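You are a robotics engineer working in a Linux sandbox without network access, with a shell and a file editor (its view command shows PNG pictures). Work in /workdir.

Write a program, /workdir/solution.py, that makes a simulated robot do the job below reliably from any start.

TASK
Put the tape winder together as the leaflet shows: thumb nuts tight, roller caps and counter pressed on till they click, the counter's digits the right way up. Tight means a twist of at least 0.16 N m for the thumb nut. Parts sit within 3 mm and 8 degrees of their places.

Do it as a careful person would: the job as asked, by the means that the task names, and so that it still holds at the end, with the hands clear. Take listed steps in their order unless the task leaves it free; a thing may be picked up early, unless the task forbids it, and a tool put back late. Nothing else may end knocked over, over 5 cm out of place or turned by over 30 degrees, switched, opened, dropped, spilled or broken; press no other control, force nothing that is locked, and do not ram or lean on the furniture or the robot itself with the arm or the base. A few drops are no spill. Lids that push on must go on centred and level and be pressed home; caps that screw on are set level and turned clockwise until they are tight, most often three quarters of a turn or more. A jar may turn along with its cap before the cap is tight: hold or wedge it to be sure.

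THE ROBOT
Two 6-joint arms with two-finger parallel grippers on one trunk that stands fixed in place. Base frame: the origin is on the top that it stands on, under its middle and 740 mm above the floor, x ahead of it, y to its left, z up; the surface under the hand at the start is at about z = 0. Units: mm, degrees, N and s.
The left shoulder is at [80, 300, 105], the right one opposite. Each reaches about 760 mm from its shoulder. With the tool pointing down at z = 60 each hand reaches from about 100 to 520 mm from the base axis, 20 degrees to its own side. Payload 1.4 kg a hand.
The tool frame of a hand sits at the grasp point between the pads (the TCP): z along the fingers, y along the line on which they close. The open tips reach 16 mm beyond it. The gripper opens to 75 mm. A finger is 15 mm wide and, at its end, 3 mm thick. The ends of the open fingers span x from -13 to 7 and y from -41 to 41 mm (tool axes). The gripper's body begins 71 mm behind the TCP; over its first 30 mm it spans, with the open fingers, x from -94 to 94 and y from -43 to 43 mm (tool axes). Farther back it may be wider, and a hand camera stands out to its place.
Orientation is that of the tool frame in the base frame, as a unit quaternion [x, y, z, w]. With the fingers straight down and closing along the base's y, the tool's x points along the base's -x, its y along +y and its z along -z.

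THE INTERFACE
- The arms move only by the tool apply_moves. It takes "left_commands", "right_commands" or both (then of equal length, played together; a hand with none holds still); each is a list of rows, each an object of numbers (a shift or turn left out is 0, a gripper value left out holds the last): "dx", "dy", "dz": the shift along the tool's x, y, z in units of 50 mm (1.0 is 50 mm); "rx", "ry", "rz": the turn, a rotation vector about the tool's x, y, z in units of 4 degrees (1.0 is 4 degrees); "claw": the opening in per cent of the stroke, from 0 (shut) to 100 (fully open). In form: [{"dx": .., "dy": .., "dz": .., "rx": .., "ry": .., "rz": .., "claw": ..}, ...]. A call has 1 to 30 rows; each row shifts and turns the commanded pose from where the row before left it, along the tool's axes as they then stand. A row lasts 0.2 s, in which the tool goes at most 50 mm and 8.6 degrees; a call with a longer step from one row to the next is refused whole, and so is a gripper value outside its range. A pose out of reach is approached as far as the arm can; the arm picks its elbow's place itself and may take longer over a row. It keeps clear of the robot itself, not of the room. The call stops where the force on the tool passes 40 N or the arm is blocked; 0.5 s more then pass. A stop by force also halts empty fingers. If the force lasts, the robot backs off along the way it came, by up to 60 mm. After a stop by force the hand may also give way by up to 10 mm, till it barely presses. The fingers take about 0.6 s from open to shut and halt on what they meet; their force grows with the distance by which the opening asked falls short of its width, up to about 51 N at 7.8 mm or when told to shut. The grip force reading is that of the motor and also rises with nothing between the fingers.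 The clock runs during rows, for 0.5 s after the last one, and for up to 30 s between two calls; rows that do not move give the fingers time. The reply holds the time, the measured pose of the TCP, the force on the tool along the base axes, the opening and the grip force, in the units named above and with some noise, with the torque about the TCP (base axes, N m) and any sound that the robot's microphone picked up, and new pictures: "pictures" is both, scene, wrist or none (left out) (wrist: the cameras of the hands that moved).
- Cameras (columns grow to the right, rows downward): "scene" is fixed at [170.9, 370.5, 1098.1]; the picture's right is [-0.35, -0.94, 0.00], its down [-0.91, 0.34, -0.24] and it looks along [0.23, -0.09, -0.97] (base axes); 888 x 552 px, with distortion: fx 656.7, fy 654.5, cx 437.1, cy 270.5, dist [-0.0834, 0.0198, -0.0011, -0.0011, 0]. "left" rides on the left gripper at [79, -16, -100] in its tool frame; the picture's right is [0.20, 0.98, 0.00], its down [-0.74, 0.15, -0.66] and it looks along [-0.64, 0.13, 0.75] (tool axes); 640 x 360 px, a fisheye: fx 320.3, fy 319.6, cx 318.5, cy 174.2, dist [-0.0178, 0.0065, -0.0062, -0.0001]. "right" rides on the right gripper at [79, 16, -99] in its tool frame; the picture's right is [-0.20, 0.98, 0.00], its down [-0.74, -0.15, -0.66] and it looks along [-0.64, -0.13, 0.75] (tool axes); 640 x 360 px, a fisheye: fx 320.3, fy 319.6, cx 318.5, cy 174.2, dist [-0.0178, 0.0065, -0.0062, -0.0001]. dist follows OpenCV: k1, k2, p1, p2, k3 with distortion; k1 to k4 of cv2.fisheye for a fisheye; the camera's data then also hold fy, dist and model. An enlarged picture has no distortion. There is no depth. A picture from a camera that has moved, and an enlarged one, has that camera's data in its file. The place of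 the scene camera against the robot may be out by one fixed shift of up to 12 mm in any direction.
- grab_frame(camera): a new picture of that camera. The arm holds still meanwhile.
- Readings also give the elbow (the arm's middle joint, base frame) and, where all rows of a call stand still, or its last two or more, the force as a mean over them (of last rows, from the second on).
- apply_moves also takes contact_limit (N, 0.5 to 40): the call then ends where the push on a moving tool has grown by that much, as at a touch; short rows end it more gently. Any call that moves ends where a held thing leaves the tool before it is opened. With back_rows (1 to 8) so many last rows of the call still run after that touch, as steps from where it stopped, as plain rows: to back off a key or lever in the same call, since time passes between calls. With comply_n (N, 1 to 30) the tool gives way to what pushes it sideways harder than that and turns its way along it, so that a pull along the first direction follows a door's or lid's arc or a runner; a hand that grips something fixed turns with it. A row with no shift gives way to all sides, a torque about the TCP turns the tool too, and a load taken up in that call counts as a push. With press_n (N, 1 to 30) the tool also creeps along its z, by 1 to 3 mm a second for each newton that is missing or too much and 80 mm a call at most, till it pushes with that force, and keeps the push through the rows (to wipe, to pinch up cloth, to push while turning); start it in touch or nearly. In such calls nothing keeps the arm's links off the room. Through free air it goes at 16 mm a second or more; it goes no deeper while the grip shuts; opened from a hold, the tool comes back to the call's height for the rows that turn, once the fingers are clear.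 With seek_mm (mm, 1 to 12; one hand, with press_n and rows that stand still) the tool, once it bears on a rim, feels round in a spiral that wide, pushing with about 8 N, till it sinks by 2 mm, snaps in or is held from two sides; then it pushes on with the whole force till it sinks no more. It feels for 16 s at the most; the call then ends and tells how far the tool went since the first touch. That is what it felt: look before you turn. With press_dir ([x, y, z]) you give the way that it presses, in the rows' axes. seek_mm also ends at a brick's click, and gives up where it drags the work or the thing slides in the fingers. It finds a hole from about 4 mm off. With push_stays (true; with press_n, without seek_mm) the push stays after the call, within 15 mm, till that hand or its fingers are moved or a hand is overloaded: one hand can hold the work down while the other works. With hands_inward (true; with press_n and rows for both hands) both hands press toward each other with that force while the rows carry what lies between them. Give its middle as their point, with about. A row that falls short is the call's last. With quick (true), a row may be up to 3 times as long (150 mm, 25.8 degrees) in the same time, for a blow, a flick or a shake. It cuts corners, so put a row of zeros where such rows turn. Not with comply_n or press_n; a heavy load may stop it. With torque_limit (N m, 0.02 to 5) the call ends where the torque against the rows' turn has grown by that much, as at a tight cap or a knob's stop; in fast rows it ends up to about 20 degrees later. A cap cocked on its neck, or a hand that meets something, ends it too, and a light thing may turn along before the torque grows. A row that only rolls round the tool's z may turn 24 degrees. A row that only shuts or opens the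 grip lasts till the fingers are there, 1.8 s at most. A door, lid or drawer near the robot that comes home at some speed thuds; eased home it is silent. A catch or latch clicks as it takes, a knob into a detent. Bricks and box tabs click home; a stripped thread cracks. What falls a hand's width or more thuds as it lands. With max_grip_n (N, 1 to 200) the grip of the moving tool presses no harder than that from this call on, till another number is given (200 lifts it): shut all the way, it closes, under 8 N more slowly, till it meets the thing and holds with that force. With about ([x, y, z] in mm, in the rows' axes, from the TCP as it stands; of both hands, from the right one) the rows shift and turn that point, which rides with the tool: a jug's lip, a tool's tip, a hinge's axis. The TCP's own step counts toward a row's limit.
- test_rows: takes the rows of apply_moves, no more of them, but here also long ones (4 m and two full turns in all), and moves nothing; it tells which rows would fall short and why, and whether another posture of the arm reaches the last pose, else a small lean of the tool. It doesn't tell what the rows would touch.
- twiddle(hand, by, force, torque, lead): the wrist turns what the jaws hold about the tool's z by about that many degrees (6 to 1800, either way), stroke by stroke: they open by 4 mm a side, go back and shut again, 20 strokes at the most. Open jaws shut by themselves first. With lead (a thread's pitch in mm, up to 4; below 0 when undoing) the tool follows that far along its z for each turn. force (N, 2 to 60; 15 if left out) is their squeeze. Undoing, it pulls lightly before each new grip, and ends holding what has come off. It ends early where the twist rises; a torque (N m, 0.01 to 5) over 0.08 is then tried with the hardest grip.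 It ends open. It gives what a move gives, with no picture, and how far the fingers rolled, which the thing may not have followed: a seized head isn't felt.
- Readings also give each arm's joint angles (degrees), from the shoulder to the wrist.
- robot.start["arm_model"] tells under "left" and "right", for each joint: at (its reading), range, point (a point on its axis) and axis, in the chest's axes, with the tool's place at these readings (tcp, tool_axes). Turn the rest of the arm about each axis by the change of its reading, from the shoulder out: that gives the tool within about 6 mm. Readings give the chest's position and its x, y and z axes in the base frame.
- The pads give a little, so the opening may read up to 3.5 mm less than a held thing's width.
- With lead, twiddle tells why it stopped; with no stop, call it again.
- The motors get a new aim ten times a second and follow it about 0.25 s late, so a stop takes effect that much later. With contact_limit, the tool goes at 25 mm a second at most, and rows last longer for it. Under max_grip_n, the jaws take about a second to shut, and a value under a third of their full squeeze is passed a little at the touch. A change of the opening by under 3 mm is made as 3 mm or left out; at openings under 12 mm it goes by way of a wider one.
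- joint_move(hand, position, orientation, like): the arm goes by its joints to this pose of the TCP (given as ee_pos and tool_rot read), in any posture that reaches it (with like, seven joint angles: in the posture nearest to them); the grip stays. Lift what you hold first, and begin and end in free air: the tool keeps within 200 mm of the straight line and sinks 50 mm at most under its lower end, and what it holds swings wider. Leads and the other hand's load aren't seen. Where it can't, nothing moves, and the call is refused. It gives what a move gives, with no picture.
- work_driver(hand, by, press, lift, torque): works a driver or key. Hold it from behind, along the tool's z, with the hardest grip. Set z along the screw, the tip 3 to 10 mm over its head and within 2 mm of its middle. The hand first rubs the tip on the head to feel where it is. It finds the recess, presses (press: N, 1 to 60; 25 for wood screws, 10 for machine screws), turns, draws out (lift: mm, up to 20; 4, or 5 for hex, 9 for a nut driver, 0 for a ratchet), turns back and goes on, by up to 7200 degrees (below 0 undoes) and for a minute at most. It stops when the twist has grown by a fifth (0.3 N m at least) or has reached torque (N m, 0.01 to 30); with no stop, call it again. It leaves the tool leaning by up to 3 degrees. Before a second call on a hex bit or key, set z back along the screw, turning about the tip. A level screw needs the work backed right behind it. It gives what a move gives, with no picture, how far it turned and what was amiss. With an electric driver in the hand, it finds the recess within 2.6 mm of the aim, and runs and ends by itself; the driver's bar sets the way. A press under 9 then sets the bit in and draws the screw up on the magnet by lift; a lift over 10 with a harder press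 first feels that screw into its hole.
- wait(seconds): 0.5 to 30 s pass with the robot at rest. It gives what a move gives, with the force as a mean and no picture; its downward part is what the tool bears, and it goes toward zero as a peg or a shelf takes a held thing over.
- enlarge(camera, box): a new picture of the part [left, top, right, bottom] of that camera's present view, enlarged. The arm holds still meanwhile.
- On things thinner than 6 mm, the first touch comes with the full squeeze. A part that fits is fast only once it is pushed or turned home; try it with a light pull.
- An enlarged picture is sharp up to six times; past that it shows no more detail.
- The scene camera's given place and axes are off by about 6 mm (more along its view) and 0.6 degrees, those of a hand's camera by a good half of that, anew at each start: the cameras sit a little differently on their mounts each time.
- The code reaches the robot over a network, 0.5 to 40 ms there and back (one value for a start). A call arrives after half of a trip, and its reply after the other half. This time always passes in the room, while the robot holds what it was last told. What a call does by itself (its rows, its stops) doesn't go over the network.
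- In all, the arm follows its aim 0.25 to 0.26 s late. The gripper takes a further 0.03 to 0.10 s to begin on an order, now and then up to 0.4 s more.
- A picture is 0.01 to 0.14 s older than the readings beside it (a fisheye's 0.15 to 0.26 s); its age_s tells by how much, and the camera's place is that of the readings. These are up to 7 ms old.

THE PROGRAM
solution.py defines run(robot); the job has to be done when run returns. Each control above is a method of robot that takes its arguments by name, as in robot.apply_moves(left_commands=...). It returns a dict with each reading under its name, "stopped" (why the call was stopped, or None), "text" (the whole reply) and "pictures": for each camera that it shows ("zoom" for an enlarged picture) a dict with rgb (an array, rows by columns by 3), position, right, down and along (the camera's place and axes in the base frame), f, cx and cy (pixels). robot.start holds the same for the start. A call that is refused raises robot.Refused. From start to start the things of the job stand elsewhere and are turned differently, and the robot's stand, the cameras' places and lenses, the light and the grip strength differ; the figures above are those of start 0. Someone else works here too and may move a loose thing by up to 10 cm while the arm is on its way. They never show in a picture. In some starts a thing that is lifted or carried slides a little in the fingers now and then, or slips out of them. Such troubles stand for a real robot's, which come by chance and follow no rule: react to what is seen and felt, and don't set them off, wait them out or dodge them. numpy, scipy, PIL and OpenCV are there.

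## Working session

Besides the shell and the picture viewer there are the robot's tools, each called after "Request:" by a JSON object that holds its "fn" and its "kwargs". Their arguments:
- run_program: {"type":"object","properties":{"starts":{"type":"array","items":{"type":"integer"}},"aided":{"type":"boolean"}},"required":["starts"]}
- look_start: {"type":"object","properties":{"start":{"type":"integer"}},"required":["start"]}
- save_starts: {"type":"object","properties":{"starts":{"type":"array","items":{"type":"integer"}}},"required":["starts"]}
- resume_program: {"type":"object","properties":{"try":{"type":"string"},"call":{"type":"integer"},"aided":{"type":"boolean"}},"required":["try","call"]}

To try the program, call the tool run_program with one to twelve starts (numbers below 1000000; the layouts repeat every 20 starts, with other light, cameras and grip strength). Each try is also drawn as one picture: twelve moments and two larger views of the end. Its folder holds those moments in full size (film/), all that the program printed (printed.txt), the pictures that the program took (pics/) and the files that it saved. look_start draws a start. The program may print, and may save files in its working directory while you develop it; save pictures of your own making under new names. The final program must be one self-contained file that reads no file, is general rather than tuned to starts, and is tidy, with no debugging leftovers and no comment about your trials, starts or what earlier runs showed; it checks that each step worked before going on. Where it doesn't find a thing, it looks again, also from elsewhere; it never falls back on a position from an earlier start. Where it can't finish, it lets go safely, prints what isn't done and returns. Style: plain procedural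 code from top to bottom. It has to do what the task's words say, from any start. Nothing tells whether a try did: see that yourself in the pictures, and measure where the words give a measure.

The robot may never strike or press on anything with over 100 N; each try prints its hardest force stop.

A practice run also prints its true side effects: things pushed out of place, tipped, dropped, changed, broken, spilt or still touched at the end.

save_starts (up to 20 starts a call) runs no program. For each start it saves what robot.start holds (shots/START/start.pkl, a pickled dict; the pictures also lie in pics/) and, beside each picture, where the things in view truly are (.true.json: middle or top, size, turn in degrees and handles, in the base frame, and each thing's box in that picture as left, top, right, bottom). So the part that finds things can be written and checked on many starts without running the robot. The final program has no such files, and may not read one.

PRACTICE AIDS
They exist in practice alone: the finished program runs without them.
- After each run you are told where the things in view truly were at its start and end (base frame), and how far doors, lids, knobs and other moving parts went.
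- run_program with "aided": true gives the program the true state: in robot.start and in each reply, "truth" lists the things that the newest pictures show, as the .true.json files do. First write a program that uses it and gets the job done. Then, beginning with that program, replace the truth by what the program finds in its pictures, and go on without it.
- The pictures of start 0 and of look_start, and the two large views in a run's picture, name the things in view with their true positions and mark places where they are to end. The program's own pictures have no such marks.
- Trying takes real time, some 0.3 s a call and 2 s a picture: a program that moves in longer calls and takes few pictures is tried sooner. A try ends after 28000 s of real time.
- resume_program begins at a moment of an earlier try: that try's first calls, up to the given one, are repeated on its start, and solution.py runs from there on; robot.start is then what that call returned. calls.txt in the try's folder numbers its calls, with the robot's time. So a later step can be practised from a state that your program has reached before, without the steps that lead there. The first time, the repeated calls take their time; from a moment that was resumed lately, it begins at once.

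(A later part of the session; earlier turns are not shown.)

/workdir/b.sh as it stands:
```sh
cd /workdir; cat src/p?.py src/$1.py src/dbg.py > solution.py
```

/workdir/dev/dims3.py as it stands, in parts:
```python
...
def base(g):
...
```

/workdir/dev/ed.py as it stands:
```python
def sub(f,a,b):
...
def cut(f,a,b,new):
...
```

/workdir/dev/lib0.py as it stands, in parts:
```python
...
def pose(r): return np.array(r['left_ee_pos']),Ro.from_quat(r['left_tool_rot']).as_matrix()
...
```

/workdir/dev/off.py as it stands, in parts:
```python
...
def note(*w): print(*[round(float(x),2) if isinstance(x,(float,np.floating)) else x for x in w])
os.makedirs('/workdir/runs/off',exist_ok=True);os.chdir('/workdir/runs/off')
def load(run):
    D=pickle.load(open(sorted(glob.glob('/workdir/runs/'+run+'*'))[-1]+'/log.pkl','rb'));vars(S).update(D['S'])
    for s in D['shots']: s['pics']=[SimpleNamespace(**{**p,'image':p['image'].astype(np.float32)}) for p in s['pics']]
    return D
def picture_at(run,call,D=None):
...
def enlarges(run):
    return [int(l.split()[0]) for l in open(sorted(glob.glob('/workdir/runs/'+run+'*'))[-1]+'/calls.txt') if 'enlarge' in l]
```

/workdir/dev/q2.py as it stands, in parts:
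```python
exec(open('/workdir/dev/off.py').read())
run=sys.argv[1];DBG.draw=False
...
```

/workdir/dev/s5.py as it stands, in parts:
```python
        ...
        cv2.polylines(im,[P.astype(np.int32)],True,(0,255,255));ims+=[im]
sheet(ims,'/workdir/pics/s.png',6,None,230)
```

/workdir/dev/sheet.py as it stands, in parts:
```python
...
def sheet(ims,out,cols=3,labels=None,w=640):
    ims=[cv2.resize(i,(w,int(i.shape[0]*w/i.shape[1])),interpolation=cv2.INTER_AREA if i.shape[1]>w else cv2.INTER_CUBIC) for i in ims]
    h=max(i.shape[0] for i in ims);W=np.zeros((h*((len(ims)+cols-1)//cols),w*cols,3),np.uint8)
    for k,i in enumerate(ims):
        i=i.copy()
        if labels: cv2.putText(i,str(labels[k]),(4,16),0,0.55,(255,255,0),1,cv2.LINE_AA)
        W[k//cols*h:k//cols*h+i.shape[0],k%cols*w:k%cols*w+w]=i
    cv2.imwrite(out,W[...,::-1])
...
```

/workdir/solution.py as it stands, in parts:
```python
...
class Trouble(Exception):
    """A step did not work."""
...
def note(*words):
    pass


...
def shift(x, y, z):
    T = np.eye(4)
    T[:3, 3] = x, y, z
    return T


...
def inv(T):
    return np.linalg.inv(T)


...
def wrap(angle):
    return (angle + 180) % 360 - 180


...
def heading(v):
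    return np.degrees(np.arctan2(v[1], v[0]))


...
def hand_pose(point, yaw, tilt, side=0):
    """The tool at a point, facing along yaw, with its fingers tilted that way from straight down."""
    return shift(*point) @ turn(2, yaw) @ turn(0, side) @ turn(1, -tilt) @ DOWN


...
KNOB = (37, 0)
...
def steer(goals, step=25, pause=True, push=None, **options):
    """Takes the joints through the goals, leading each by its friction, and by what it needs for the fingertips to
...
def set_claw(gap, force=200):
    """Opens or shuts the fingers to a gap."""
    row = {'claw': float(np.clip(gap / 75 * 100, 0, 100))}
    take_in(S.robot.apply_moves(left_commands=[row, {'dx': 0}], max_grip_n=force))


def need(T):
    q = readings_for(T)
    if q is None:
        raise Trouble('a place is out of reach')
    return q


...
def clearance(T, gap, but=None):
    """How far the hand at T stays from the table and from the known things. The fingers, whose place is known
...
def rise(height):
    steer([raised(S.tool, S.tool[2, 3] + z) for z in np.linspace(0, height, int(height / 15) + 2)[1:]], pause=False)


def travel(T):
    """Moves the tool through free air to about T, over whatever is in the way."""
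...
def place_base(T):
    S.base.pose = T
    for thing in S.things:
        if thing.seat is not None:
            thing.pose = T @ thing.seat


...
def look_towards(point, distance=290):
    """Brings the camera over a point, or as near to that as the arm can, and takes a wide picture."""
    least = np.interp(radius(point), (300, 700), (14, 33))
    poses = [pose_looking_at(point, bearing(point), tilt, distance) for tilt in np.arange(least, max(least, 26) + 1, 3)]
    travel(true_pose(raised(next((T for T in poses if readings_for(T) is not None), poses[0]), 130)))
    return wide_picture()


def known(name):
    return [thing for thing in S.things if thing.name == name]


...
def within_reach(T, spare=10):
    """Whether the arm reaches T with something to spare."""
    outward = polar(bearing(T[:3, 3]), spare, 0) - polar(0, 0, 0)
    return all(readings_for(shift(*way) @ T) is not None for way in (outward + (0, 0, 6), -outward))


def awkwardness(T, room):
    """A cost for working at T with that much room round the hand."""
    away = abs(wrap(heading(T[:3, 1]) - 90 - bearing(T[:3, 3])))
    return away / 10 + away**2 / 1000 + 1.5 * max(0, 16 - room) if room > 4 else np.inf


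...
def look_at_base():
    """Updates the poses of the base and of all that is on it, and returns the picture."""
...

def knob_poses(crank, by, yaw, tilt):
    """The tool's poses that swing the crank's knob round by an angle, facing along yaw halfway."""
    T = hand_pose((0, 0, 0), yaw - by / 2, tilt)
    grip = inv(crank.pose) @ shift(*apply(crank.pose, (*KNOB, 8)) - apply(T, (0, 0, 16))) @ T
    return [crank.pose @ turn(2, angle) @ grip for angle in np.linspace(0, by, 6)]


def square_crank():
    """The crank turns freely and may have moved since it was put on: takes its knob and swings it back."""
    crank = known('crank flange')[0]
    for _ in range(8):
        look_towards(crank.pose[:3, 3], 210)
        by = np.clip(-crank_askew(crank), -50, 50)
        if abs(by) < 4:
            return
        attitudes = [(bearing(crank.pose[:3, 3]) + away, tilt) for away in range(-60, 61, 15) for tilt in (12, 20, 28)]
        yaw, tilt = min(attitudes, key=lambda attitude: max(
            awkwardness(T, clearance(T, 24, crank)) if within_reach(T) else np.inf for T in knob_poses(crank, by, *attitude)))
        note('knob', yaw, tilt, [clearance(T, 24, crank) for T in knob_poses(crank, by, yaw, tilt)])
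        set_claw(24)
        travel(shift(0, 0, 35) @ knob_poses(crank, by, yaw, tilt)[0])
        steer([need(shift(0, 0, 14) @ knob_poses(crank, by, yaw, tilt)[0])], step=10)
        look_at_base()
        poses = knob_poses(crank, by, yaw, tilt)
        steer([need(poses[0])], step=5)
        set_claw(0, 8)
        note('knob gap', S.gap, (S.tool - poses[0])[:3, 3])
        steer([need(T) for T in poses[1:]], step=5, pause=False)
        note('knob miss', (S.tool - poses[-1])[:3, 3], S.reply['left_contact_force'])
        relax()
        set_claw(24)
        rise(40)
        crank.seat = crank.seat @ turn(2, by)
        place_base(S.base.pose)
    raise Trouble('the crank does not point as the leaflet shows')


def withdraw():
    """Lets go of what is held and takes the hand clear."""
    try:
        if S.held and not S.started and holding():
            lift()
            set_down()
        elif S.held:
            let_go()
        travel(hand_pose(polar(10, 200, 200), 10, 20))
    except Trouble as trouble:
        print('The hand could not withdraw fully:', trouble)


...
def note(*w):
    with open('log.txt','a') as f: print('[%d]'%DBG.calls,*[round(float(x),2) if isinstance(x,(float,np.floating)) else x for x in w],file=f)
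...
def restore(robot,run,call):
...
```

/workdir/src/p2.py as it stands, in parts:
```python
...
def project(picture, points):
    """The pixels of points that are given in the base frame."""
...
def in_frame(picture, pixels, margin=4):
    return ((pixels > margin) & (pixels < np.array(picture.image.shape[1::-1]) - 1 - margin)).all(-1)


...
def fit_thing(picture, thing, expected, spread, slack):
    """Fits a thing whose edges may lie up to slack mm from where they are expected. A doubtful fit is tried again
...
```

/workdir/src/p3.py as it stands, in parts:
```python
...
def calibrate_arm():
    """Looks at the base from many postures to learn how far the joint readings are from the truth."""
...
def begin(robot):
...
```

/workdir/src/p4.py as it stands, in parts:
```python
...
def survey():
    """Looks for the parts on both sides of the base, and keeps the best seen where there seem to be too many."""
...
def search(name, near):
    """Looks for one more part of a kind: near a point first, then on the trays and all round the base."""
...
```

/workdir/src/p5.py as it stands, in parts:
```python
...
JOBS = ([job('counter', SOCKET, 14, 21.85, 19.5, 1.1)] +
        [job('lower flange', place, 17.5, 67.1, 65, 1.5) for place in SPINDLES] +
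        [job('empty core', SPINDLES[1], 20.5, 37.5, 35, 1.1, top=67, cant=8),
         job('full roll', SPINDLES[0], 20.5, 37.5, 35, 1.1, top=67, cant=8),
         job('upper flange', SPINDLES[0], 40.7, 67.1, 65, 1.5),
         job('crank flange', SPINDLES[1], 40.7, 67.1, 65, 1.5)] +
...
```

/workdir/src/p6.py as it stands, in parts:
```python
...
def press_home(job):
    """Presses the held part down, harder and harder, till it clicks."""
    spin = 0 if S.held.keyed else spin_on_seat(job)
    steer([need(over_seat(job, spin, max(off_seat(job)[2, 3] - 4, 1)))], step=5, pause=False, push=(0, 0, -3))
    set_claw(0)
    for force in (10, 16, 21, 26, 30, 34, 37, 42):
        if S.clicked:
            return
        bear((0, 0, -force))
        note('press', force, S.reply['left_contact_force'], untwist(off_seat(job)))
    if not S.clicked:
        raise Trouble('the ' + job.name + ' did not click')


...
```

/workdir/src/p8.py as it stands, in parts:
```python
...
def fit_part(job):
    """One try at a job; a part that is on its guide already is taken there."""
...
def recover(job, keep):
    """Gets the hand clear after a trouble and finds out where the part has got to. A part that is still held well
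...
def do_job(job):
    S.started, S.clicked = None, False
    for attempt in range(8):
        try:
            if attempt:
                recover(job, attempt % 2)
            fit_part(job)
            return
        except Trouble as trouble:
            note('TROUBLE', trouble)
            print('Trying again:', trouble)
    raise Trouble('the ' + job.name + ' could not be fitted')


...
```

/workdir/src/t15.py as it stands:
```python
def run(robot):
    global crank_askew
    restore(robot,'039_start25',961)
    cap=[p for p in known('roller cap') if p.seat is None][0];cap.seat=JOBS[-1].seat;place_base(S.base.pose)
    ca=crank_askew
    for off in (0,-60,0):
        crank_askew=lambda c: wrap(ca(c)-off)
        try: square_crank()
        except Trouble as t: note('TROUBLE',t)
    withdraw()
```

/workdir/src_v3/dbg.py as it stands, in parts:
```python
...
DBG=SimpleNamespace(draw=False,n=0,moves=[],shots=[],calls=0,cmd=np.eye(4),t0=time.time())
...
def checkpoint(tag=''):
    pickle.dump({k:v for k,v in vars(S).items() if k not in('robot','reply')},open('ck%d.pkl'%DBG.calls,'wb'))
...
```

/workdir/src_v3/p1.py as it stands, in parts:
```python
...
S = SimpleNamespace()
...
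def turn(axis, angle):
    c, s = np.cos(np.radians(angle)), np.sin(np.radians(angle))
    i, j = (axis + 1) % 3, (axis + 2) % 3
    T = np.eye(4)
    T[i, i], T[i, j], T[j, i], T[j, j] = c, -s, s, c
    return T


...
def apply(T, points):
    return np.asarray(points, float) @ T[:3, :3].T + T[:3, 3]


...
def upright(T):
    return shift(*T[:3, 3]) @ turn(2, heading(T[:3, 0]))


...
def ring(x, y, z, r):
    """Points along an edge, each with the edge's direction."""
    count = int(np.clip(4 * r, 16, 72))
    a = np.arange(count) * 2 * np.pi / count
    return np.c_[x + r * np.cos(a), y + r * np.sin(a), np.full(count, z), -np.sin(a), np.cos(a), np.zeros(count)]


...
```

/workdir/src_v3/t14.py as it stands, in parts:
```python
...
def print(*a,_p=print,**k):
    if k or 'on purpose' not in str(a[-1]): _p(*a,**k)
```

```bash
cd /workdir; cat > dev/q3.py <<'E'
exec(open('/workdir/dev/off.py').read())
ims=[]
for run,c in (('039_start25',396),('039_start25',401),('039_start25',662),('039_start25',850),('039_start25',961),('041_start25',966)):
    D=load(run);S.held=None;DBG.draw=False
    if c not in enlarges(run): c=max(k for k in enlarges(run) if k<=c)
    p=picture_at(run,c,D)
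    T,sh=fit_thing(p,S.base,upright(S.base.pose),(3,3,1.5,.3,.3,1),3)
    seat=T@JOBS[6].seat
    img=cv2.resize(p.image.astype(np.uint8),None,fx=2,fy=2,interpolation=cv2.INTER_CUBIC)
    for y,col in ((0,(255,255,255)),(39,(0,255,0)),(47,(255,255,0))):
        for u in project(p,apply(seat@turn(2,y),np.vstack([ring(37,0,3,5),ring(37,0,14,5)])[:,:3])): cv2.circle(img,tuple(np.round(((u+.5)*2-.5)*16).astype(int).tolist()),14,col,-1,cv2.LINE_AA,4)
    m=(project(p,apply(seat,(0,0,8)))*2).astype(int);h=300
    img=cv2.copyMakeBorder(img,h,h,h,h,0)[max(m[1],0):m[1]+2*h,max(m[0],0):m[0]+2*h].copy()
    cv2.putText(img,str(c),(5,40),0,1.3,(255,255,0),3);ims.append(img)
sheet(ims,'/workdir/pics/s.png',3,None,600)
E
python3 dev/q3.py; sed -n '/\[373\]/,/\[420\]/p' runs/039_start25/log.txt | cut -c1-170 | head -50
```

```text
[373] base [ 0.4   0.62  0.19 -0.25  0.02  0.01] 0.81
[373] on seat upper flange [ 0.23 -0.25  0.14 -0.02 -0.02 -0.  ] 0.82 0.52
[373] ===== crank flange None
[373] plan crank flange (np.float64(-35.48919116591834), 16, 0) 7.45
[377] loose crank flange [295.27 -44.17   4.54] moved [-1.72  0.52  1.2 ] lean 0.75 0.8 0.64
[379] loose crank flange [295.65 -44.11   5.2 ] moved [0.38 0.06 0.66] lean 0.76 0.89 0.78
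[380]    settle [-0.54  3.63 -1.28] -> [-1.12  2.96 -1.64] [-0.09  0.17  0.   -0.18  0.    0.  ]
[381]    settle [-1.12  2.96 -1.64] -> [-1.4   0.03  0.09] [-0.09  0.23  0.   -0.07  0.    0.  ]
[381] grasp miss [-0.38  1.35  0.14  0.18 -0.03 -0.18]
[382] gap 22.8 24 25.7
[384] held crank flange [ 0.14 -0.44 -0.06  0.11 -0.11 -0.35] 0.84
[387] base [-0.03 -0.8   0.4  -0.02 -0.31  0.04] 0.83
[387] held? [ 0.02  0.02 -0.08 -0.1   0.05 -0.02] 0.8
[389] base [-0.2  -0.05 -0.26  0.06 -0.32  0.09] 0.87
[389] held? [-0.01  0.03 -0.08 -0.09  0.05  0.07] 0.79
[389] line up [ 1.    6.95 -2.17] askew 0.66
[390]    settle [ 1.01 -0.06 -2.17] -> [ 1.51 -0.04 -0.77] [ 0.01  0.23  0.   -0.22  0.    0.  ]
[391]    settle [ 1.51 -0.04 -0.77] -> [-0.24  0.29 -1.11] [ 0.    0.23  0.   -0.22  0.    0.  ]
[392]    settle [-0.24  0.29 -1.11] -> [ 0.   -0.66  1.3 ] [ 0.    0.23  0.   -0.01  0.    0.  ]
[393]    settle [ 0.   -0.66  1.3 ] -> [-0.01 -1.08  0.78] [0.   0.23 0.   0.14 0.   0.  ]
[394] base [-0.3  -0.33  0.6   0.18 -0.24  0.05] 0.84
[394] held? [-0.01  0.02 -0.09 -0.09  0.1   0.04] 0.79
[394] line up [-0.41  5.39  1.05] askew 0.29
[395] lowered [ 0.98 -0.46 19.24 -2.14 -0.82 -0.2 ] inside 24.3 [-1.6, -0.3, 0.7]
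[396] down [ 0.88 -0.4  16.81  0.14  0.05 -0.09] [1.5, -0.6, 12.7]
[397] down [ 0.84  0.33 -0.18 -0.43 -0.16 -0.1 ] [1.4, -0.6, 5.8]
[401] base [ 0.29  0.25 -0.31  0.02 -0.32 -0.03] 0.87
[401] on seat crank flange [ 0.31  0.17 -0.35  0.    0.3   1.35] 0.78 1.0
[401] ===== thumb nut None
[401] plan thumb nut (np.float64(-45.47510633418054), 19, 0) 4.39
[405] loose thumb nut [175.65  45.28   5.08] moved [-0.54 -0.06  1.88] lean 0.13 0.71 0.27
[407] loose thumb nut [174.45  45.53   6.02] moved [-1.2   0.26  0.93] lean 0.09 0.74 0.3
[408]    settle [-0.98  2.09 -1.08] -> [-0.4  -0.75 -1.26] [0.   0.13 0.   0.14 0.   0.  ]
[408] grasp miss [-1.7  -0.17 -0.36  0.26 -0.7  -0.09]
[409] gap 29.6 30 17.4
[411] held thumb nut [ 0.87 -0.18 -0.54 -1.09 -0.5   0.  ] 0.77
[414] base [-0.36  0.42 -0.1  -0.16  0.02 -0.06] 0.82
[414] held? [ 0.29 -0.01 -0.36  0.06  0.2   0.  ] 0.79
[415] held thumb nut [ 0.14  0.03 -0.16  0.09  0.09 -0.  ] 0.81
[417] base [ 0.25 -0.25 -0.91 -0.28 -0.05 -0.11] 0.76
[417] held? [ 0.23  0.   -0.28 -0.02  0.07  0.  ] 0.83
[417] line up [ 0.37  7.88 -1.53] askew 0.38
[418]    settle [ 0.38  0.88 -1.53] -> [ 0.54  0.95 -2.72] [0.   0.13 0.   0.01 0.   0.  ]
[419]    settle [ 0.54  0.95 -2.72] -> [ 0.17 -0.37 -0.25] [0.   0.13 0.   0.09 0.   0.  ]
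[420] base [-0.19  0.28  0.17 -0.2   0.12  0.09] 0.81
```

View /workdir/pics/s.png

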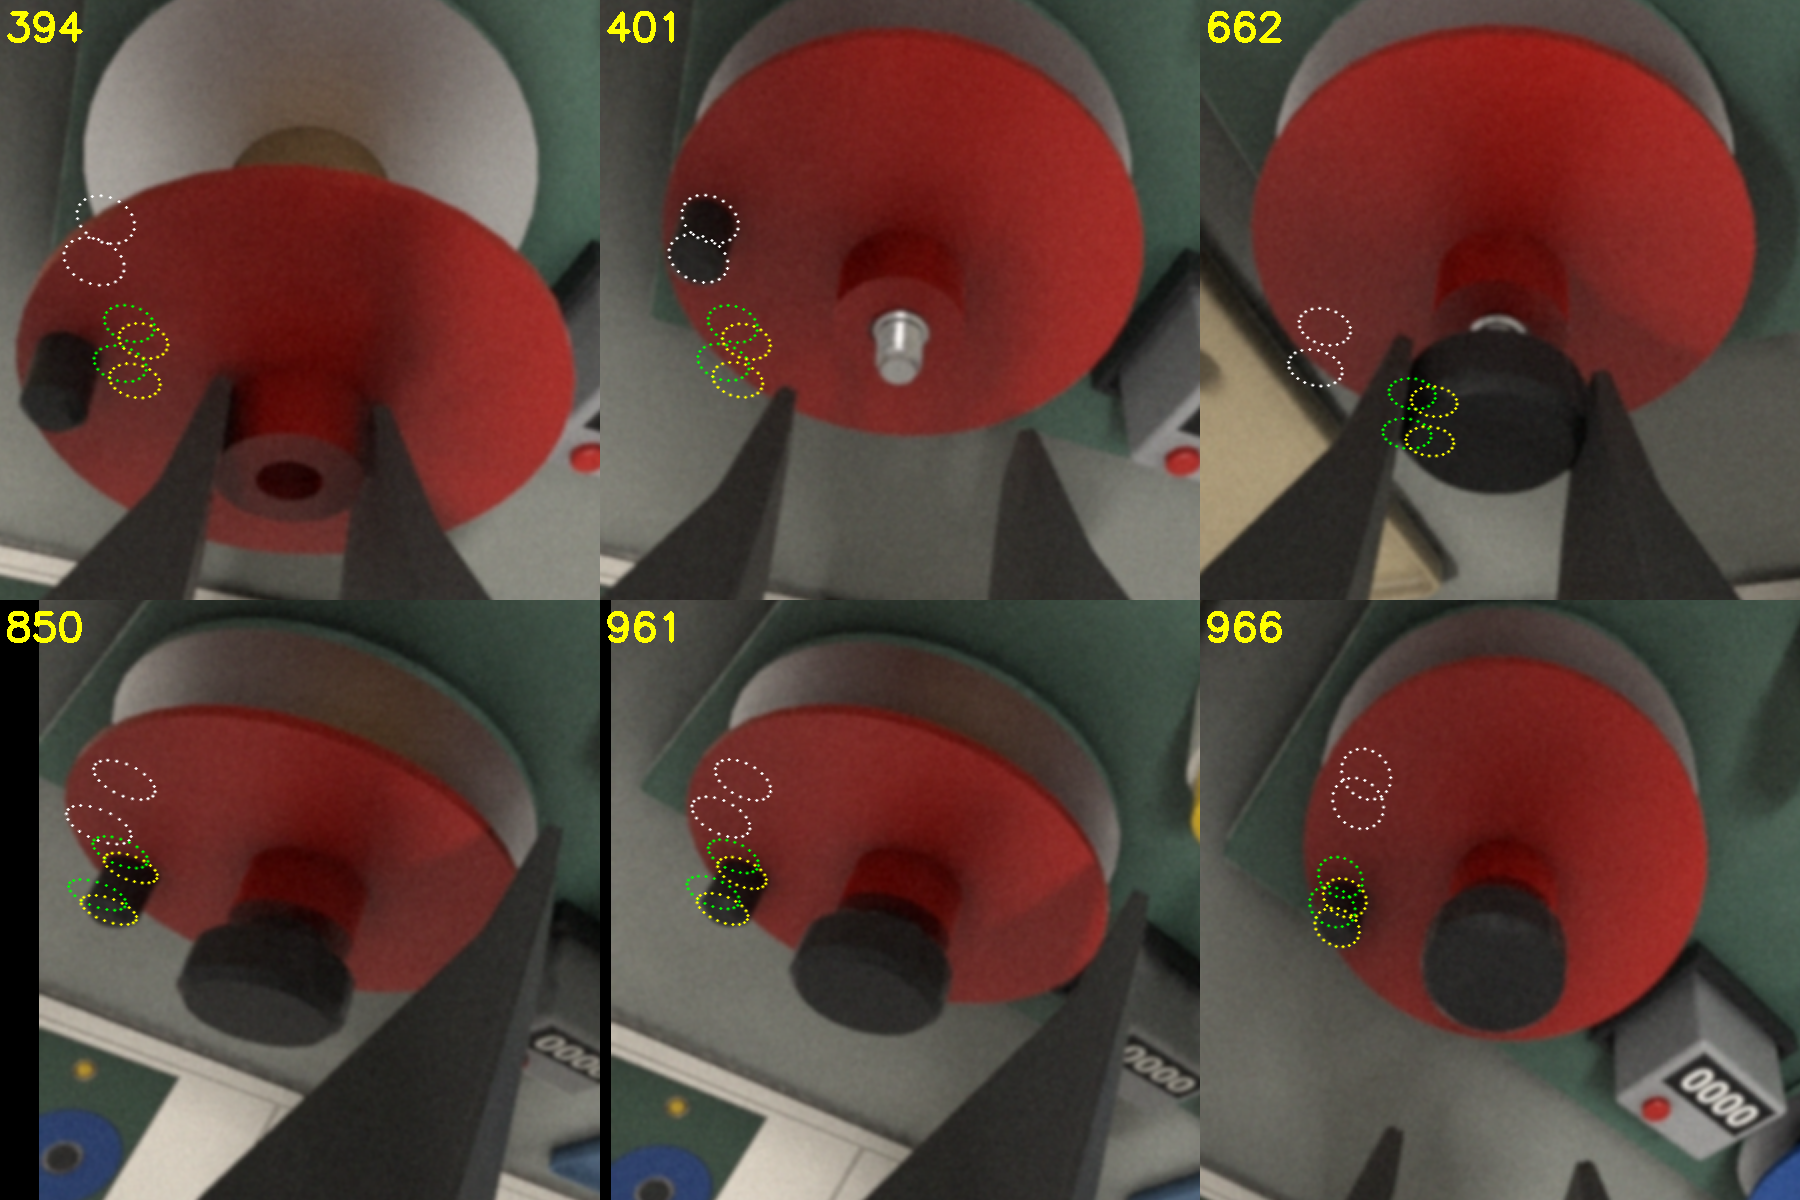

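```bash
cd /workdir; cat > dev/q3.py <<'E'
exec(open('/workdir/dev/off.py').read())
ims=[]
run=sys.argv[1];D=load(run);S.held=None;DBG.draw=False
d=sorted(glob.glob('/workdir/runs/'+run+'*'))[-1]
calls=sorted({int(l[1:l.index(']')]) for l in open(d+'/log.txt') if '] base [' in l})
for c in [c for c in calls if int(sys.argv[2])<=c<=int(sys.argv[3])]:
    p=picture_at(run,c,D)
    T,sh=fit_thing(p,S.base,upright(S.base.pose),(3,3,1.5,.3,.3,1),3)
    seat=T@JOBS[6].seat
    if not in_frame(p,project(p,apply(seat,[(30,0,10)])),-30).all(): continue
    img=cv2.resize(p.image.astype(np.uint8),None,fx=1.5,fy=1.5,interpolation=cv2.INTER_CUBIC)
    for y,col in ((0,(255,255,255)),(47,(255,255,0))):
        for u in project(p,apply(seat@turn(2,y),np.vstack([ring(37,0,3,5),ring(37,0,14,5)])[:,:3])): cv2.circle(img,tuple(np.round(((u+.5)*1.5-.5)*16).astype(int).tolist()),14,col,-1,cv2.LINE_AA,4)
    m=(project(p,apply(seat,(0,0,8)))*1.5).astype(int);h=220
    img=cv2.copyMakeBorder(img,h,h,h,h,0)[max(m[1],0):m[1]+2*h,max(m[0],0):m[0]+2*h].copy()
    cv2.putText(img,str(c),(5,40),0,1.3,(255,255,0),3);ims.append(img)
print(len(ims))
sheet(ims[:20],'/workdir/pics/s.png',5,None,360)
E
python3 dev/q3.py 039_start25 401 700
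```

```text
8
```

View /workdir/pics/s.png

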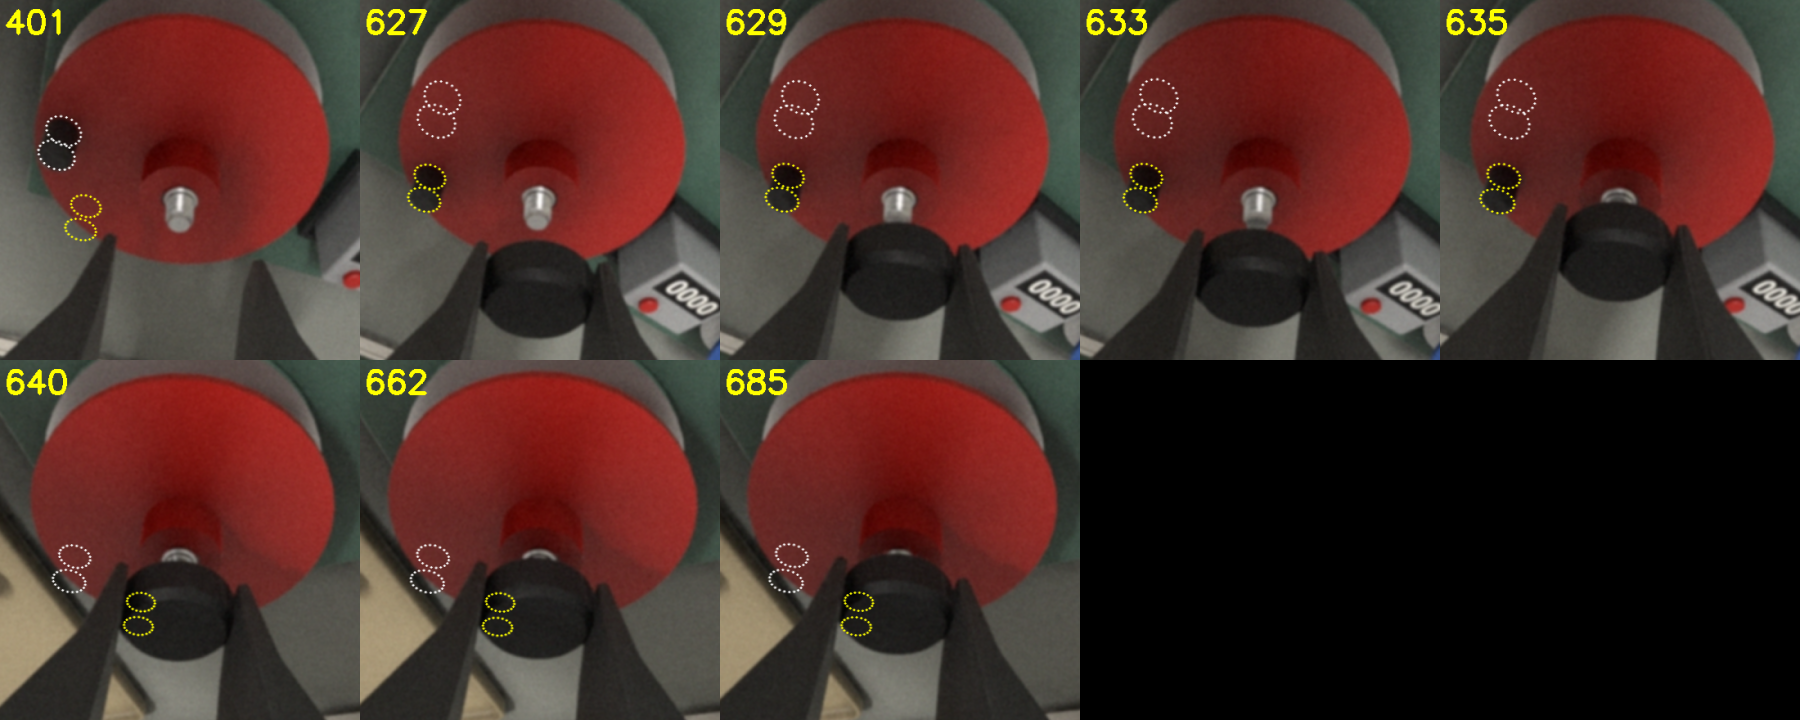

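```bash
cd /workdir; cat dev/ed.py; cat > /tmp/e.py <<'E'
exec(open('/workdir/dev/ed.py').read())
cut('p8','def knob_poses','def withdraw','''def knob_poses(crank, by, yaw, tilt):
    """The tool's poses that swing the crank's knob round by an angle, facing along yaw halfway."""
    T = hand_pose((0, 0, 0), yaw - by / 2, tilt)
    grip = inv(crank.pose) @ shift(*apply(crank.pose, (*KNOB, 8)) - apply(T, (0, 0, 16))) @ T
    return [crank.pose @ turn(2, angle) @ grip for angle in np.linspace(0, by, 6)]


def swing_crank(crank, by):
    """Leads the crank's knob round between the fingers, without squeezing it."""
    def cost(attitude):
        return max(awkwardness(T, clearance(T, 24, crank)) if within_reach(T) else np.inf
                   for T in knob_poses(crank, by, *attitude))

    tangents = heading(crank.pose[:3, 0]) + by / 2 + np.array([0, 180, -25, 25, 155, 205, -50, 50, 130, 230])
    attitude = min(((yaw, tilt) for yaw in tangents for tilt in (12, 20, 28)), key=cost)
    note('knob', attitude, cost(attitude))
    if cost(attitude) == np.inf:
        raise Trouble('the crank cannot be reached')
    set_claw(24)
    travel(shift(0, 0, 35) @ knob_poses(crank, by, *attitude)[0])
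    steer([need(shift(0, 0, 14) @ knob_poses(crank, by, *attitude)[0])], step=10)
    look_at_base()
    poses = knob_poses(crank, by, *attitude)
    steer([need(poses[0])], step=5)
    set_claw(13)
    note('knob gap', S.gap, (S.tool - poses[0])[:3, 3], S.reply['left_finger_force'])
    steer([need(T) for T in poses[1:]], step=10, pause=False)
    note('knob miss', (S.tool - poses[-1])[:3, 3], S.reply['left_contact_force'])
    set_claw(24)
    rise(40)
    crank.seat = crank.seat @ turn(2, by)
    place_base(S.base.pose)


def square_crank():
    """The crank turns freely and may have moved since it was put on: swings it back to how the leaflet shows it.
    Each further swing goes beyond that by what the one before fell short."""
    crank, aim = known('crank flange')[0], None
    for _ in range(7):
        look_towards(crank.pose[:3, 3], 210)
        angle = crank_askew(crank)
        if abs(angle) < 5:
            return
        aim = 0 if aim is None or abs(angle) > 15 else np.clip(aim - 0.7 * angle, -12, 12)
        swing_crank(crank, np.clip(aim - angle + np.copysign(2, -angle), -50, 50))
    raise Trouble('the crank does not point as the leaflet shows')


''')
E
python3 /tmp/e.py; cat > src/t15.py <<'E'
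def run(robot):
    global crank_askew
    restore(robot,'039_start25',961)
    cap=[p for p in known('roller cap') if p.seat is None][0];cap.seat=JOBS[-1].seat;place_base(S.base.pose)
    ca=crank_askew
    for off in (0,-20,0,12,0,-90,0):
        crank_askew=lambda c: wrap(ca(c)-off)
        note('OFF',off)
        try: square_crank()
        except Trouble as t: note('TROUBLE',t)
    withdraw()
E
sh b.sh t15; python3 -c "import ast;ast.parse(open('/workdir/solution.py').read())"
```

```text
def sub(f,a,b):
    s=open('/workdir/src/'+f.replace('.py','')+'.py').read(); assert s.count(a)>=1,(f,a); open('/workdir/src/'+f.replace('.py','')+'.py','w').write(s.replace(a,b,1))
def cut(f,a,b,new):
    s=open('/workdir/src/'+f.replace('.py','')+'.py').read(); i=s.index(a); j=s.index(b,i+1) if b else len(s); open('/workdir/src/'+f.replace('.py','')+'.py','w').write(s[:i]+new+s[j:])
```

Request:
{"fn": "resume_program", "kwargs": {"try": "039_start25", "call": 961}}

```text
start 25: the program ran to its end; ended at 2237 s after 190 calls; force stops 0; side effects: none; picture: runs/042_start25/film.png
truly, at the start (base frame, mm): winder base middle [445.0, 289.0, 34.0], turned -134.0 degrees; lower flange middle [778.0, 445.0, 14.0], turned -135.0 degrees; lower flange middle [693.0, 361.0, 14.0], turned -135.0 degrees; full roll middle [701.0, 539.0, 14.0], turned -135.0 degrees; upper flange middle [375.0, 42.0, 12.0], turned -135.0 degrees; empty core middle [647.0, 484.0, 14.0], turned -135.0 degrees; crank flange middle [290.0, -42.0, 12.0], turned -135.0 degrees; guide roller middle [331.0, 120.0, 16.0], turned -135.0 degrees; guide roller middle [293.0, 82.0, 16.0], turned -135.0 degrees; guide roller middle [255.0, 44.0, 16.0], turned -135.0 degrees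; thumb nut middle [170.0, 47.0, 13.0], turned 135.0 degrees; thumb nut middle [214.0, 3.0, 13.0], turned 135.0 degrees; roller cap middle [287.0, 164.0, 11.0], turned 135.0 degrees; roller cap middle [249.0, 126.0, 11.0], turned 135.0 degrees; roller cap middle [211.0, 88.0, 11.0], turned 135.0 degrees; counter middle [595.0, 433.0, 23.0], turned -135.0 degrees
truly, at the end (base frame, mm): winder base middle [444.0, 290.0, 34.0], turned -134.0 degrees; lower flange middle [399.0, 214.0, 28.0], turned -150.0 degrees; lower flange middle [519.0, 338.0, 28.0], turned -143.0 degrees; full roll middle [519.0, 338.0, 31.0], turned 159.0 degrees; upper flange middle [519.0, 338.0, 49.0], turned -91.0 degrees; empty core middle [399.0, 215.0, 31.0], turned 95.0 degrees; crank flange middle [398.0, 214.0, 49.0], turned -134.0 degrees; guide roller middle [359.0, 286.0, 30.0], turned -176.0 degrees; guide roller middle [446.0, 374.0, 30.0], turned -87.0 degrees; guide roller middle [415.0, 317.0, 30.0], turned -77.0 degrees; thumb nut middle [519.0, 337.0, 67.0], turned -169.0 degrees; thumb nut middle [399.0, 214.0, 67.0], turned -178.0 degrees; roller cap middle [359.0, 286.0, 50.0], turned 161.0 degrees; roller cap middle [446.0, 374.0, 50.0], turned 164.0 degrees; roller cap middle [416.0, 317.0, 50.0], turned -165.0 degrees; counter middle [466.0, 269.0, 33.0], turned -134.0 degrees
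```

```bash
cd /workdir; grep -v "base \[" runs/042_start25/log.txt | cut -c1-170 | head -90
```

```text
[962] OFF 0
[966] crank 46.95 0.84
[966] knob (np.float64(43.18650698623544), 28) 16.72
[973] knob gap 12.7 [-0.82 -0.07 -0.7 ] 0.0
[975] knob miss [-0.09  1.39 -1.32] [1.5, -1.9, 0.9]
[981] crank -7.32 0.79
[981] knob (np.float64(20.7375178620114), 28) 7.28
[988] knob gap 12.7 [-0.52 -0.34 -0.74] 0.1
[989] knob miss [-1.03 -1.13 -0.33] [-2.3, 2.1, -1.1]
[995] crank 4.58 0.8
[995] OFF -20
[999] crank 4.71 0.81
[999] knob (np.float64(12.155818923556666), 28) 6.77
[1006] knob gap 12.7 [-0.58  1.01 -1.71] 0.5
[1007] knob miss [-0.81 -0.04 -1.06] [2.1, -1.0, 1.3]
[1013] crank -25.39 0.78
[1013] knob (np.float64(0.9679057024612234), 28) 3.28
[1020] knob gap 12.7 [-0.65  0.53 -1.16] 0.1
[1021] knob miss [-0.21 -0.18 -0.49] [-0.6, 2.4, -0.7]
[1027] crank -17.53 0.82
[1027] OFF 0
[1031] crank -17.85 0.83
[1031] knob (np.float64(12.804958939935517), 28) 6.23
[1038] knob gap 12.7 [-1.8  -0.43 -2.01] 0.3
[1039] knob miss [-0.5  -0.23 -0.87] [-1.0, 1.3, -0.8]
[1045] crank -1.89 0.82
[1045] OFF 12
[1049] crank -2.01 0.83
[1049] knob (np.float64(26.722436200474135), 28) 8.72
[1056] knob gap 12.7 [-1.84 -0.7  -0.6 ] 0.1
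[1057] knob miss [-0.27 -0.42 -0.13] [-1.6, 1.8, -0.1]
[1063] crank 10.78 0.82
[1063] OFF 0
[1067] crank 10.81 0.83
[1067] knob (np.float64(25.163985714545873), 28) 8.04
[1074] knob gap 12.7 [-1.01  0.75 -0.8 ] 0.1
[1075] knob miss [ 0.04  0.16 -0.82] [1.8, -2.4, 0.5]
[1081] crank -1.72 0.82
[1081] OFF -90
[1085] crank -1.85 0.8
[1085] knob (np.float64(-6.091154379261781), 28) 5.49
[1092] knob gap 12.7 [ 0.14  0.92 -0.8 ] 0.0
[1094] knob miss [ 0.21  0.31 -0.5 ] [-1.8, -0.6, -0.3]
[1100] crank -56.38 0.8
[1100] knob (np.float64(356.5517623759639), 28) 3.84
[1107] knob gap 12.7 [-0.99  0.65 -1.22] 0.0
[1109] knob miss [-0.12  0.28 -0.44] [-1.8, -1.5, -0.1]
[1115] crank -85.74 0.82
[1115] OFF 0
[1119] crank -85.83 0.83
[1119] knob (np.float64(344.91862855087504), 20) 3.76
[1126] knob gap 12.7 [-1.34 -0.42 -2.23] 0.0
[1128] knob miss [-0.62 -0.7  -0.94] [-3.5, 2.0, -0.7]
[1134] crank -38.2 0.81
[1134] knob (np.float64(2.76349141461759), 28) 6.25
[1141] knob gap 12.7 [-0.81 -0.06 -1.99] 0.3
[1143] knob miss [-0.21 -0.06 -0.5 ] [-1.5, 1.9, -1.2]
[1149] crank 0.01 0.81
[1151] real s 593.51 sim t 2237.5
```

```bash
cd /workdir; nproc; free -g | head -2; for d in runs/03[3-9]_*; do python3 - $d <<'E'
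import sys,re
d=sys.argv[1];out=[];job='';last=None;snap=False
try: L=open(d+'/log.txt').read().split('\n')
except: sys.exit()
for l in L:
    if '=====' in l: job=l.split('=====')[1].split()[0][:3]
    if 'snap' in l: snap=True
    m=re.search(r'press (\d+) \[(.*?)\]',l)
    if m:
        if snap: out.append('%s:%s(%s)'%(job,m.group(1),last));snap=False
        last=m.group(2).split(',')[2].strip()
    if 'blocked' in l and 'TROUBLE' in l: out.append('BLOCK(%s %s)'%(job,last))
if out: print(d[5:],*out)
E
done; sed -n 46,72p runs/039_start25/log.txt | cut -c1-180
```

```text
2
               total        used        free      shared  buff/cache   available
Mem:               3           0           3           0           0           3
034_start10 cou:21(16.1)
034_start12 cou:30(24.4)
034_start14 cou:16(10.2)
034_start16 BLOCK(cou 35.0) cou:26(21.7)
034_start9 BLOCK(cou 34.0) cou:21(16.3)
035_start10 cou:16(10.7) rol:16(10.4) rol:26(19.6) rol:21(16.7)
035_start12 cou:21(17.4) rol:26(21.6) rol:30(26.2) rol:16(11.6)
035_start15 cou:21(18.3) rol:26(22.4) rol:16(11.3) rol:26(21.9)
035_start9 BLOCK(cou 36.1) cou:16(12.4) rol:21(17.4) rol:16(10.4) rol:16(10.9)
038_start1 cou:30(26.3)
038_start3 cou:21(16.5) rol:16(11.2) rol:16(11.0) rol:30(24.9)
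038_start5 cou:26(22.3) rol:26(22.4) rol:30(24.6) rol:30(25.3)
038_start7 cou:16(11.1) rol:16(10.7) rol:21(17.3) rol:16(10.6)
039_start21 cou:26(22.5) rol:30(25.4) rol:30(24.7) rol:16(11.1)
039_start22 cou:21(16.8) rol:16(10.6) rol:16(9.0) rol:30(25.8)
039_start25 BLOCK(cou 36.0) cou:16(12.0) rol:16(12.0) rol:16(12.7) rol:16(11.7)
039_start39 cou:30(24.2) rol:21(18.7) rol:16(11.4) rol:16(12.2)
[83] base [-0.24 -0.61 -0.44 -0.1  -0.24  0.12] 0.81
[83] held? [ 0.08  0.19 -0.16  0.33 -0.25  0.12] 0.85
[83] line up [-0.6   7.14  0.13] askew 0.71
[84] lowered [ 0.54 -2.12  2.32 -1.04 -0.82 -0.09] inside 5.5 [-1.0, 0.5, 0.1]
[87] press 10 [1.0, 0.0, 12.0] [ 1.38 -3.29 -0.77 -0.57 -0.3   0.2 ]
[88] press 16 [1.5, -1.3, 18.0] [ 1.97 -4.95 -2.08 -1.03 -0.52  0.16]
[89] press 21 [-0.5, -0.4, 22.3] [ 4.03 -7.12 -4.11 -1.48 -0.9   0.23]
[90] press 26 [1.4, -0.4, 27.6] [ 4.82 -8.77 -8.35 -1.95 -1.28  0.27]
[91] press 30 [0.4, -0.7, 32.1] [ 5.02 -9.26 -8.89 -2.04 -1.48  0.24]
[92] press 34 [1.9, -0.9, 36.0] [ 6.01 -9.11 -9.52 -2.12 -1.54  0.17]
[93]    >> apply_moves {} | stopped in row 3 (left hand): the arm was blocked; the commanded pose is now the measured one
[93] TROUBLE stopped in row 3 (left hand): the arm was blocked; the commanded pose is now the measured one
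[100] base [-0.58 -0.92 -0.99 -0.17 -0.    0.  ] 0.82
[100] on seat counter [-0.07 -0.74  1.24  0.68 -0.43 -0.88] 0.82 0.32
[100] plan counter (np.float64(-45.28851594453437), 16, 0) 11.84
[104] loose counter [472.94 266.99  13.39] moved [-0.16  0.91  1.08] lean 0.2 0.97 0.5
[106] loose counter [473.2  266.75  13.13] moved [ 0.26 -0.23 -0.26] lean 0.12 0.92 0.78
[107]    settle [ 0.52  5.31 -0.9 ] -> [ 0.06  2.85 -1.69] [ 0.01  0.13  0.   -0.22  0.    0.  ]
[108]    settle [ 0.06  2.85 -1.69] -> [ 0.05 -0.85  0.67] [ 0.01  0.07  0.   -0.14  0.    0.  ]
[108] grasp miss [ 0.14 -0.39 -0.87 -0.22 -0.13  0.31]
[109] gap 39.3 40 34.9
[112] press 10 [0.8, -0.7, 12.0] [-0.08 -1.82  0.82 -0.39  0.06  0.1 ]
[113]    >> apply_moves {} | heard: snap
[113] press 16 [-1.3, 1.2, 17.1] [ 0.62 -2.7  -0.83 -0.62  0.01  0.07]
[117] base [-0.24 -0.21 -0.1   0.04 -0.21 -0.1 ] 0.8
[117] on seat counter [ 0.11 -1.04  0.13  0.24 -0.02  0.17] 0.99 0.45
[117] ===== lower flange None
```

```bash
cd /workdir; cat > /tmp/e.py <<'E'
exec(open('/workdir/dev/ed.py').read())
cut('p8','def square_crank','def withdraw','''def square_crank():
    """The crank turns freely and may have moved since it was put on: swings it back to how the leaflet shows it, each
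    further time beyond that by what the swing before fell short. Tells whether it stands so."""
    crank, aim = known('crank flange')[0], None
    for _ in range(7):
        try:
            look_towards(crank.pose[:3, 3], 210)
            angle = crank_askew(crank)
            if abs(angle) < 5:
                return True
            aim = 0 if aim is None or abs(angle) > 15 else np.clip(aim - 0.7 * angle, -12, 12)
            swing_crank(crank, np.clip(aim - angle, -50, 50))
        except Trouble as trouble:
            note('TROUBLE', trouble)
            print('Trying again:', trouble)
            set_claw(24)
            rise(40)
    return False


''')
cut('p8','def run(robot)',None,'''def run(robot):
    left = [job.name for job in JOBS] + ['direction of the crank']
    try:
        begin(robot)
        calibrate_arm()
        survey()
        for job in JOBS:
            note('=====', job.name, checkpoint(job.name))
            do_job(job)
            left.remove(job.name)
            if job.name == 'thumb nut' and job.name not in left:
                square_crank()
        note('=====', 'crank', checkpoint())
        if square_crank():
            left.pop()
    except (Trouble, robot.Refused) as trouble:
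        print('Giving up:', trouble)
    withdraw()
    print('Not done: ' + ', '.join(left) if left else 'The tape winder is put together.')
''')
sub('p8',"""    for attempt in range(8):
        try:
            if attempt:
                recover(job, attempt % 2)
            fit_part(job)""","""    for S.attempt in range(8):
        try:
            if S.attempt:
                recover(job, S.attempt % 2)
            fit_part(job)""")
sub('p6',"for force in (10, 16, 21, 26, 30, 34, 37, 42):","for force in range(11, min(32 + 4 * S.attempt, 44), 4):")
sub('p6','''"""Presses the held part down, harder and harder, till it clicks."""''','''"""Presses the held part down, harder and harder, till it clicks. Only later attempts go up to the hardest push."""''')
E
python3 /tmp/e.py; grep -n "def job\|job(" src/p?.py | head -20
```

```text
src/p5.py:131:def job(name, place, z, mouth, inside, play, top=0, cant=0, swing=0):
src/p5.py:139:JOBS = ([job('counter', SOCKET, 14, 21.85, 19.5, 1.1)] +
src/p5.py:140:        [job('lower flange', place, 17.5, 67.1, 65, 1.5) for place in SPINDLES] +
src/p5.py:141:        [job('empty core', SPINDLES[1], 20.5, 37.5, 35, 1.1, top=67, cant=8),
src/p5.py:142:         job('full roll', SPINDLES[0], 20.5, 37.5, 35, 1.1, top=67, cant=8),
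src/p5.py:143:         job('upper flange', SPINDLES[0], 40.7, 67.1, 65, 1.5),
src/p5.py:144:         job('crank flange', SPINDLES[1], 40.7, 67.1, 65, 1.5)] +
src/p5.py:145:        [job('thumb nut', place, 58.3, 67.1, 66.7, 1, swing=40) for place in SPINDLES] +
src/p5.py:146:        [job('guide roller', place, 17.5, 51.9, 49.5, 1.1) for place in PINS] +
src/p5.py:147:        [job('roller cap', place, 44, 51.9, 50.9, 1) for place in PINS])
src/p8.py:110:def do_job(job):
src/p8.py:212:            do_job(job)
```

```bash
cd /workdir; sed -i "s/^def job(/def new_job(/; s/\[job('/[new_job('/; s/^         job('/         new_job('/" src/p5.py; sed -n 131,147p src/p5.py; sh b.sh t0; cat src/t0.py; python3 -c "import ast;ast.parse(open('/workdir/solution.py').read())"; rm -rf src_v4; cp -r src src_v4; du -sh runs; df -h /workdir | tail -1
```

```text
def new_job(name, place, z, mouth, inside, play, top=0, cant=0, swing=0):
    """Where a part goes on the base. Its foot meets its guide at the height mouth, with that much play, is on the
    guide below the height inside, and has to clear the height top before. It is offered with a cant, and needs room
    for a swing to both sides. The job keeps the heights as counted from the seat."""
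    return SimpleNamespace(name=name, seat=shift(*place, z), mouth=mouth - z, inside=inside - z, play=play,
                           top=max(mouth, top) - z, cant=cant, swing=swing)


JOBS = ([new_job('counter', SOCKET, 14, 21.85, 19.5, 1.1)] +
        [new_job('lower flange', place, 17.5, 67.1, 65, 1.5) for place in SPINDLES] +
        [new_job('empty core', SPINDLES[1], 20.5, 37.5, 35, 1.1, top=67, cant=8),
         new_job('full roll', SPINDLES[0], 20.5, 37.5, 35, 1.1, top=67, cant=8),
         new_job('upper flange', SPINDLES[0], 40.7, 67.1, 65, 1.5),
         new_job('crank flange', SPINDLES[1], 40.7, 67.1, 65, 1.5)] +
        [new_job('thumb nut', place, 58.3, 67.1, 66.7, 1, swing=40) for place in SPINDLES] +
        [new_job('guide roller', place, 17.5, 51.9, 49.5, 1.1) for place in PINS] +
        [new_job('roller cap', place, 44, 51.9, 50.9, 1) for place in PINS])
_do_job=do_job
def do_job(job):
    DBG.draw=True
    _do_job(job)
5.3G	runs
/dev/vda        252G  8.6G   73G  11% /
```

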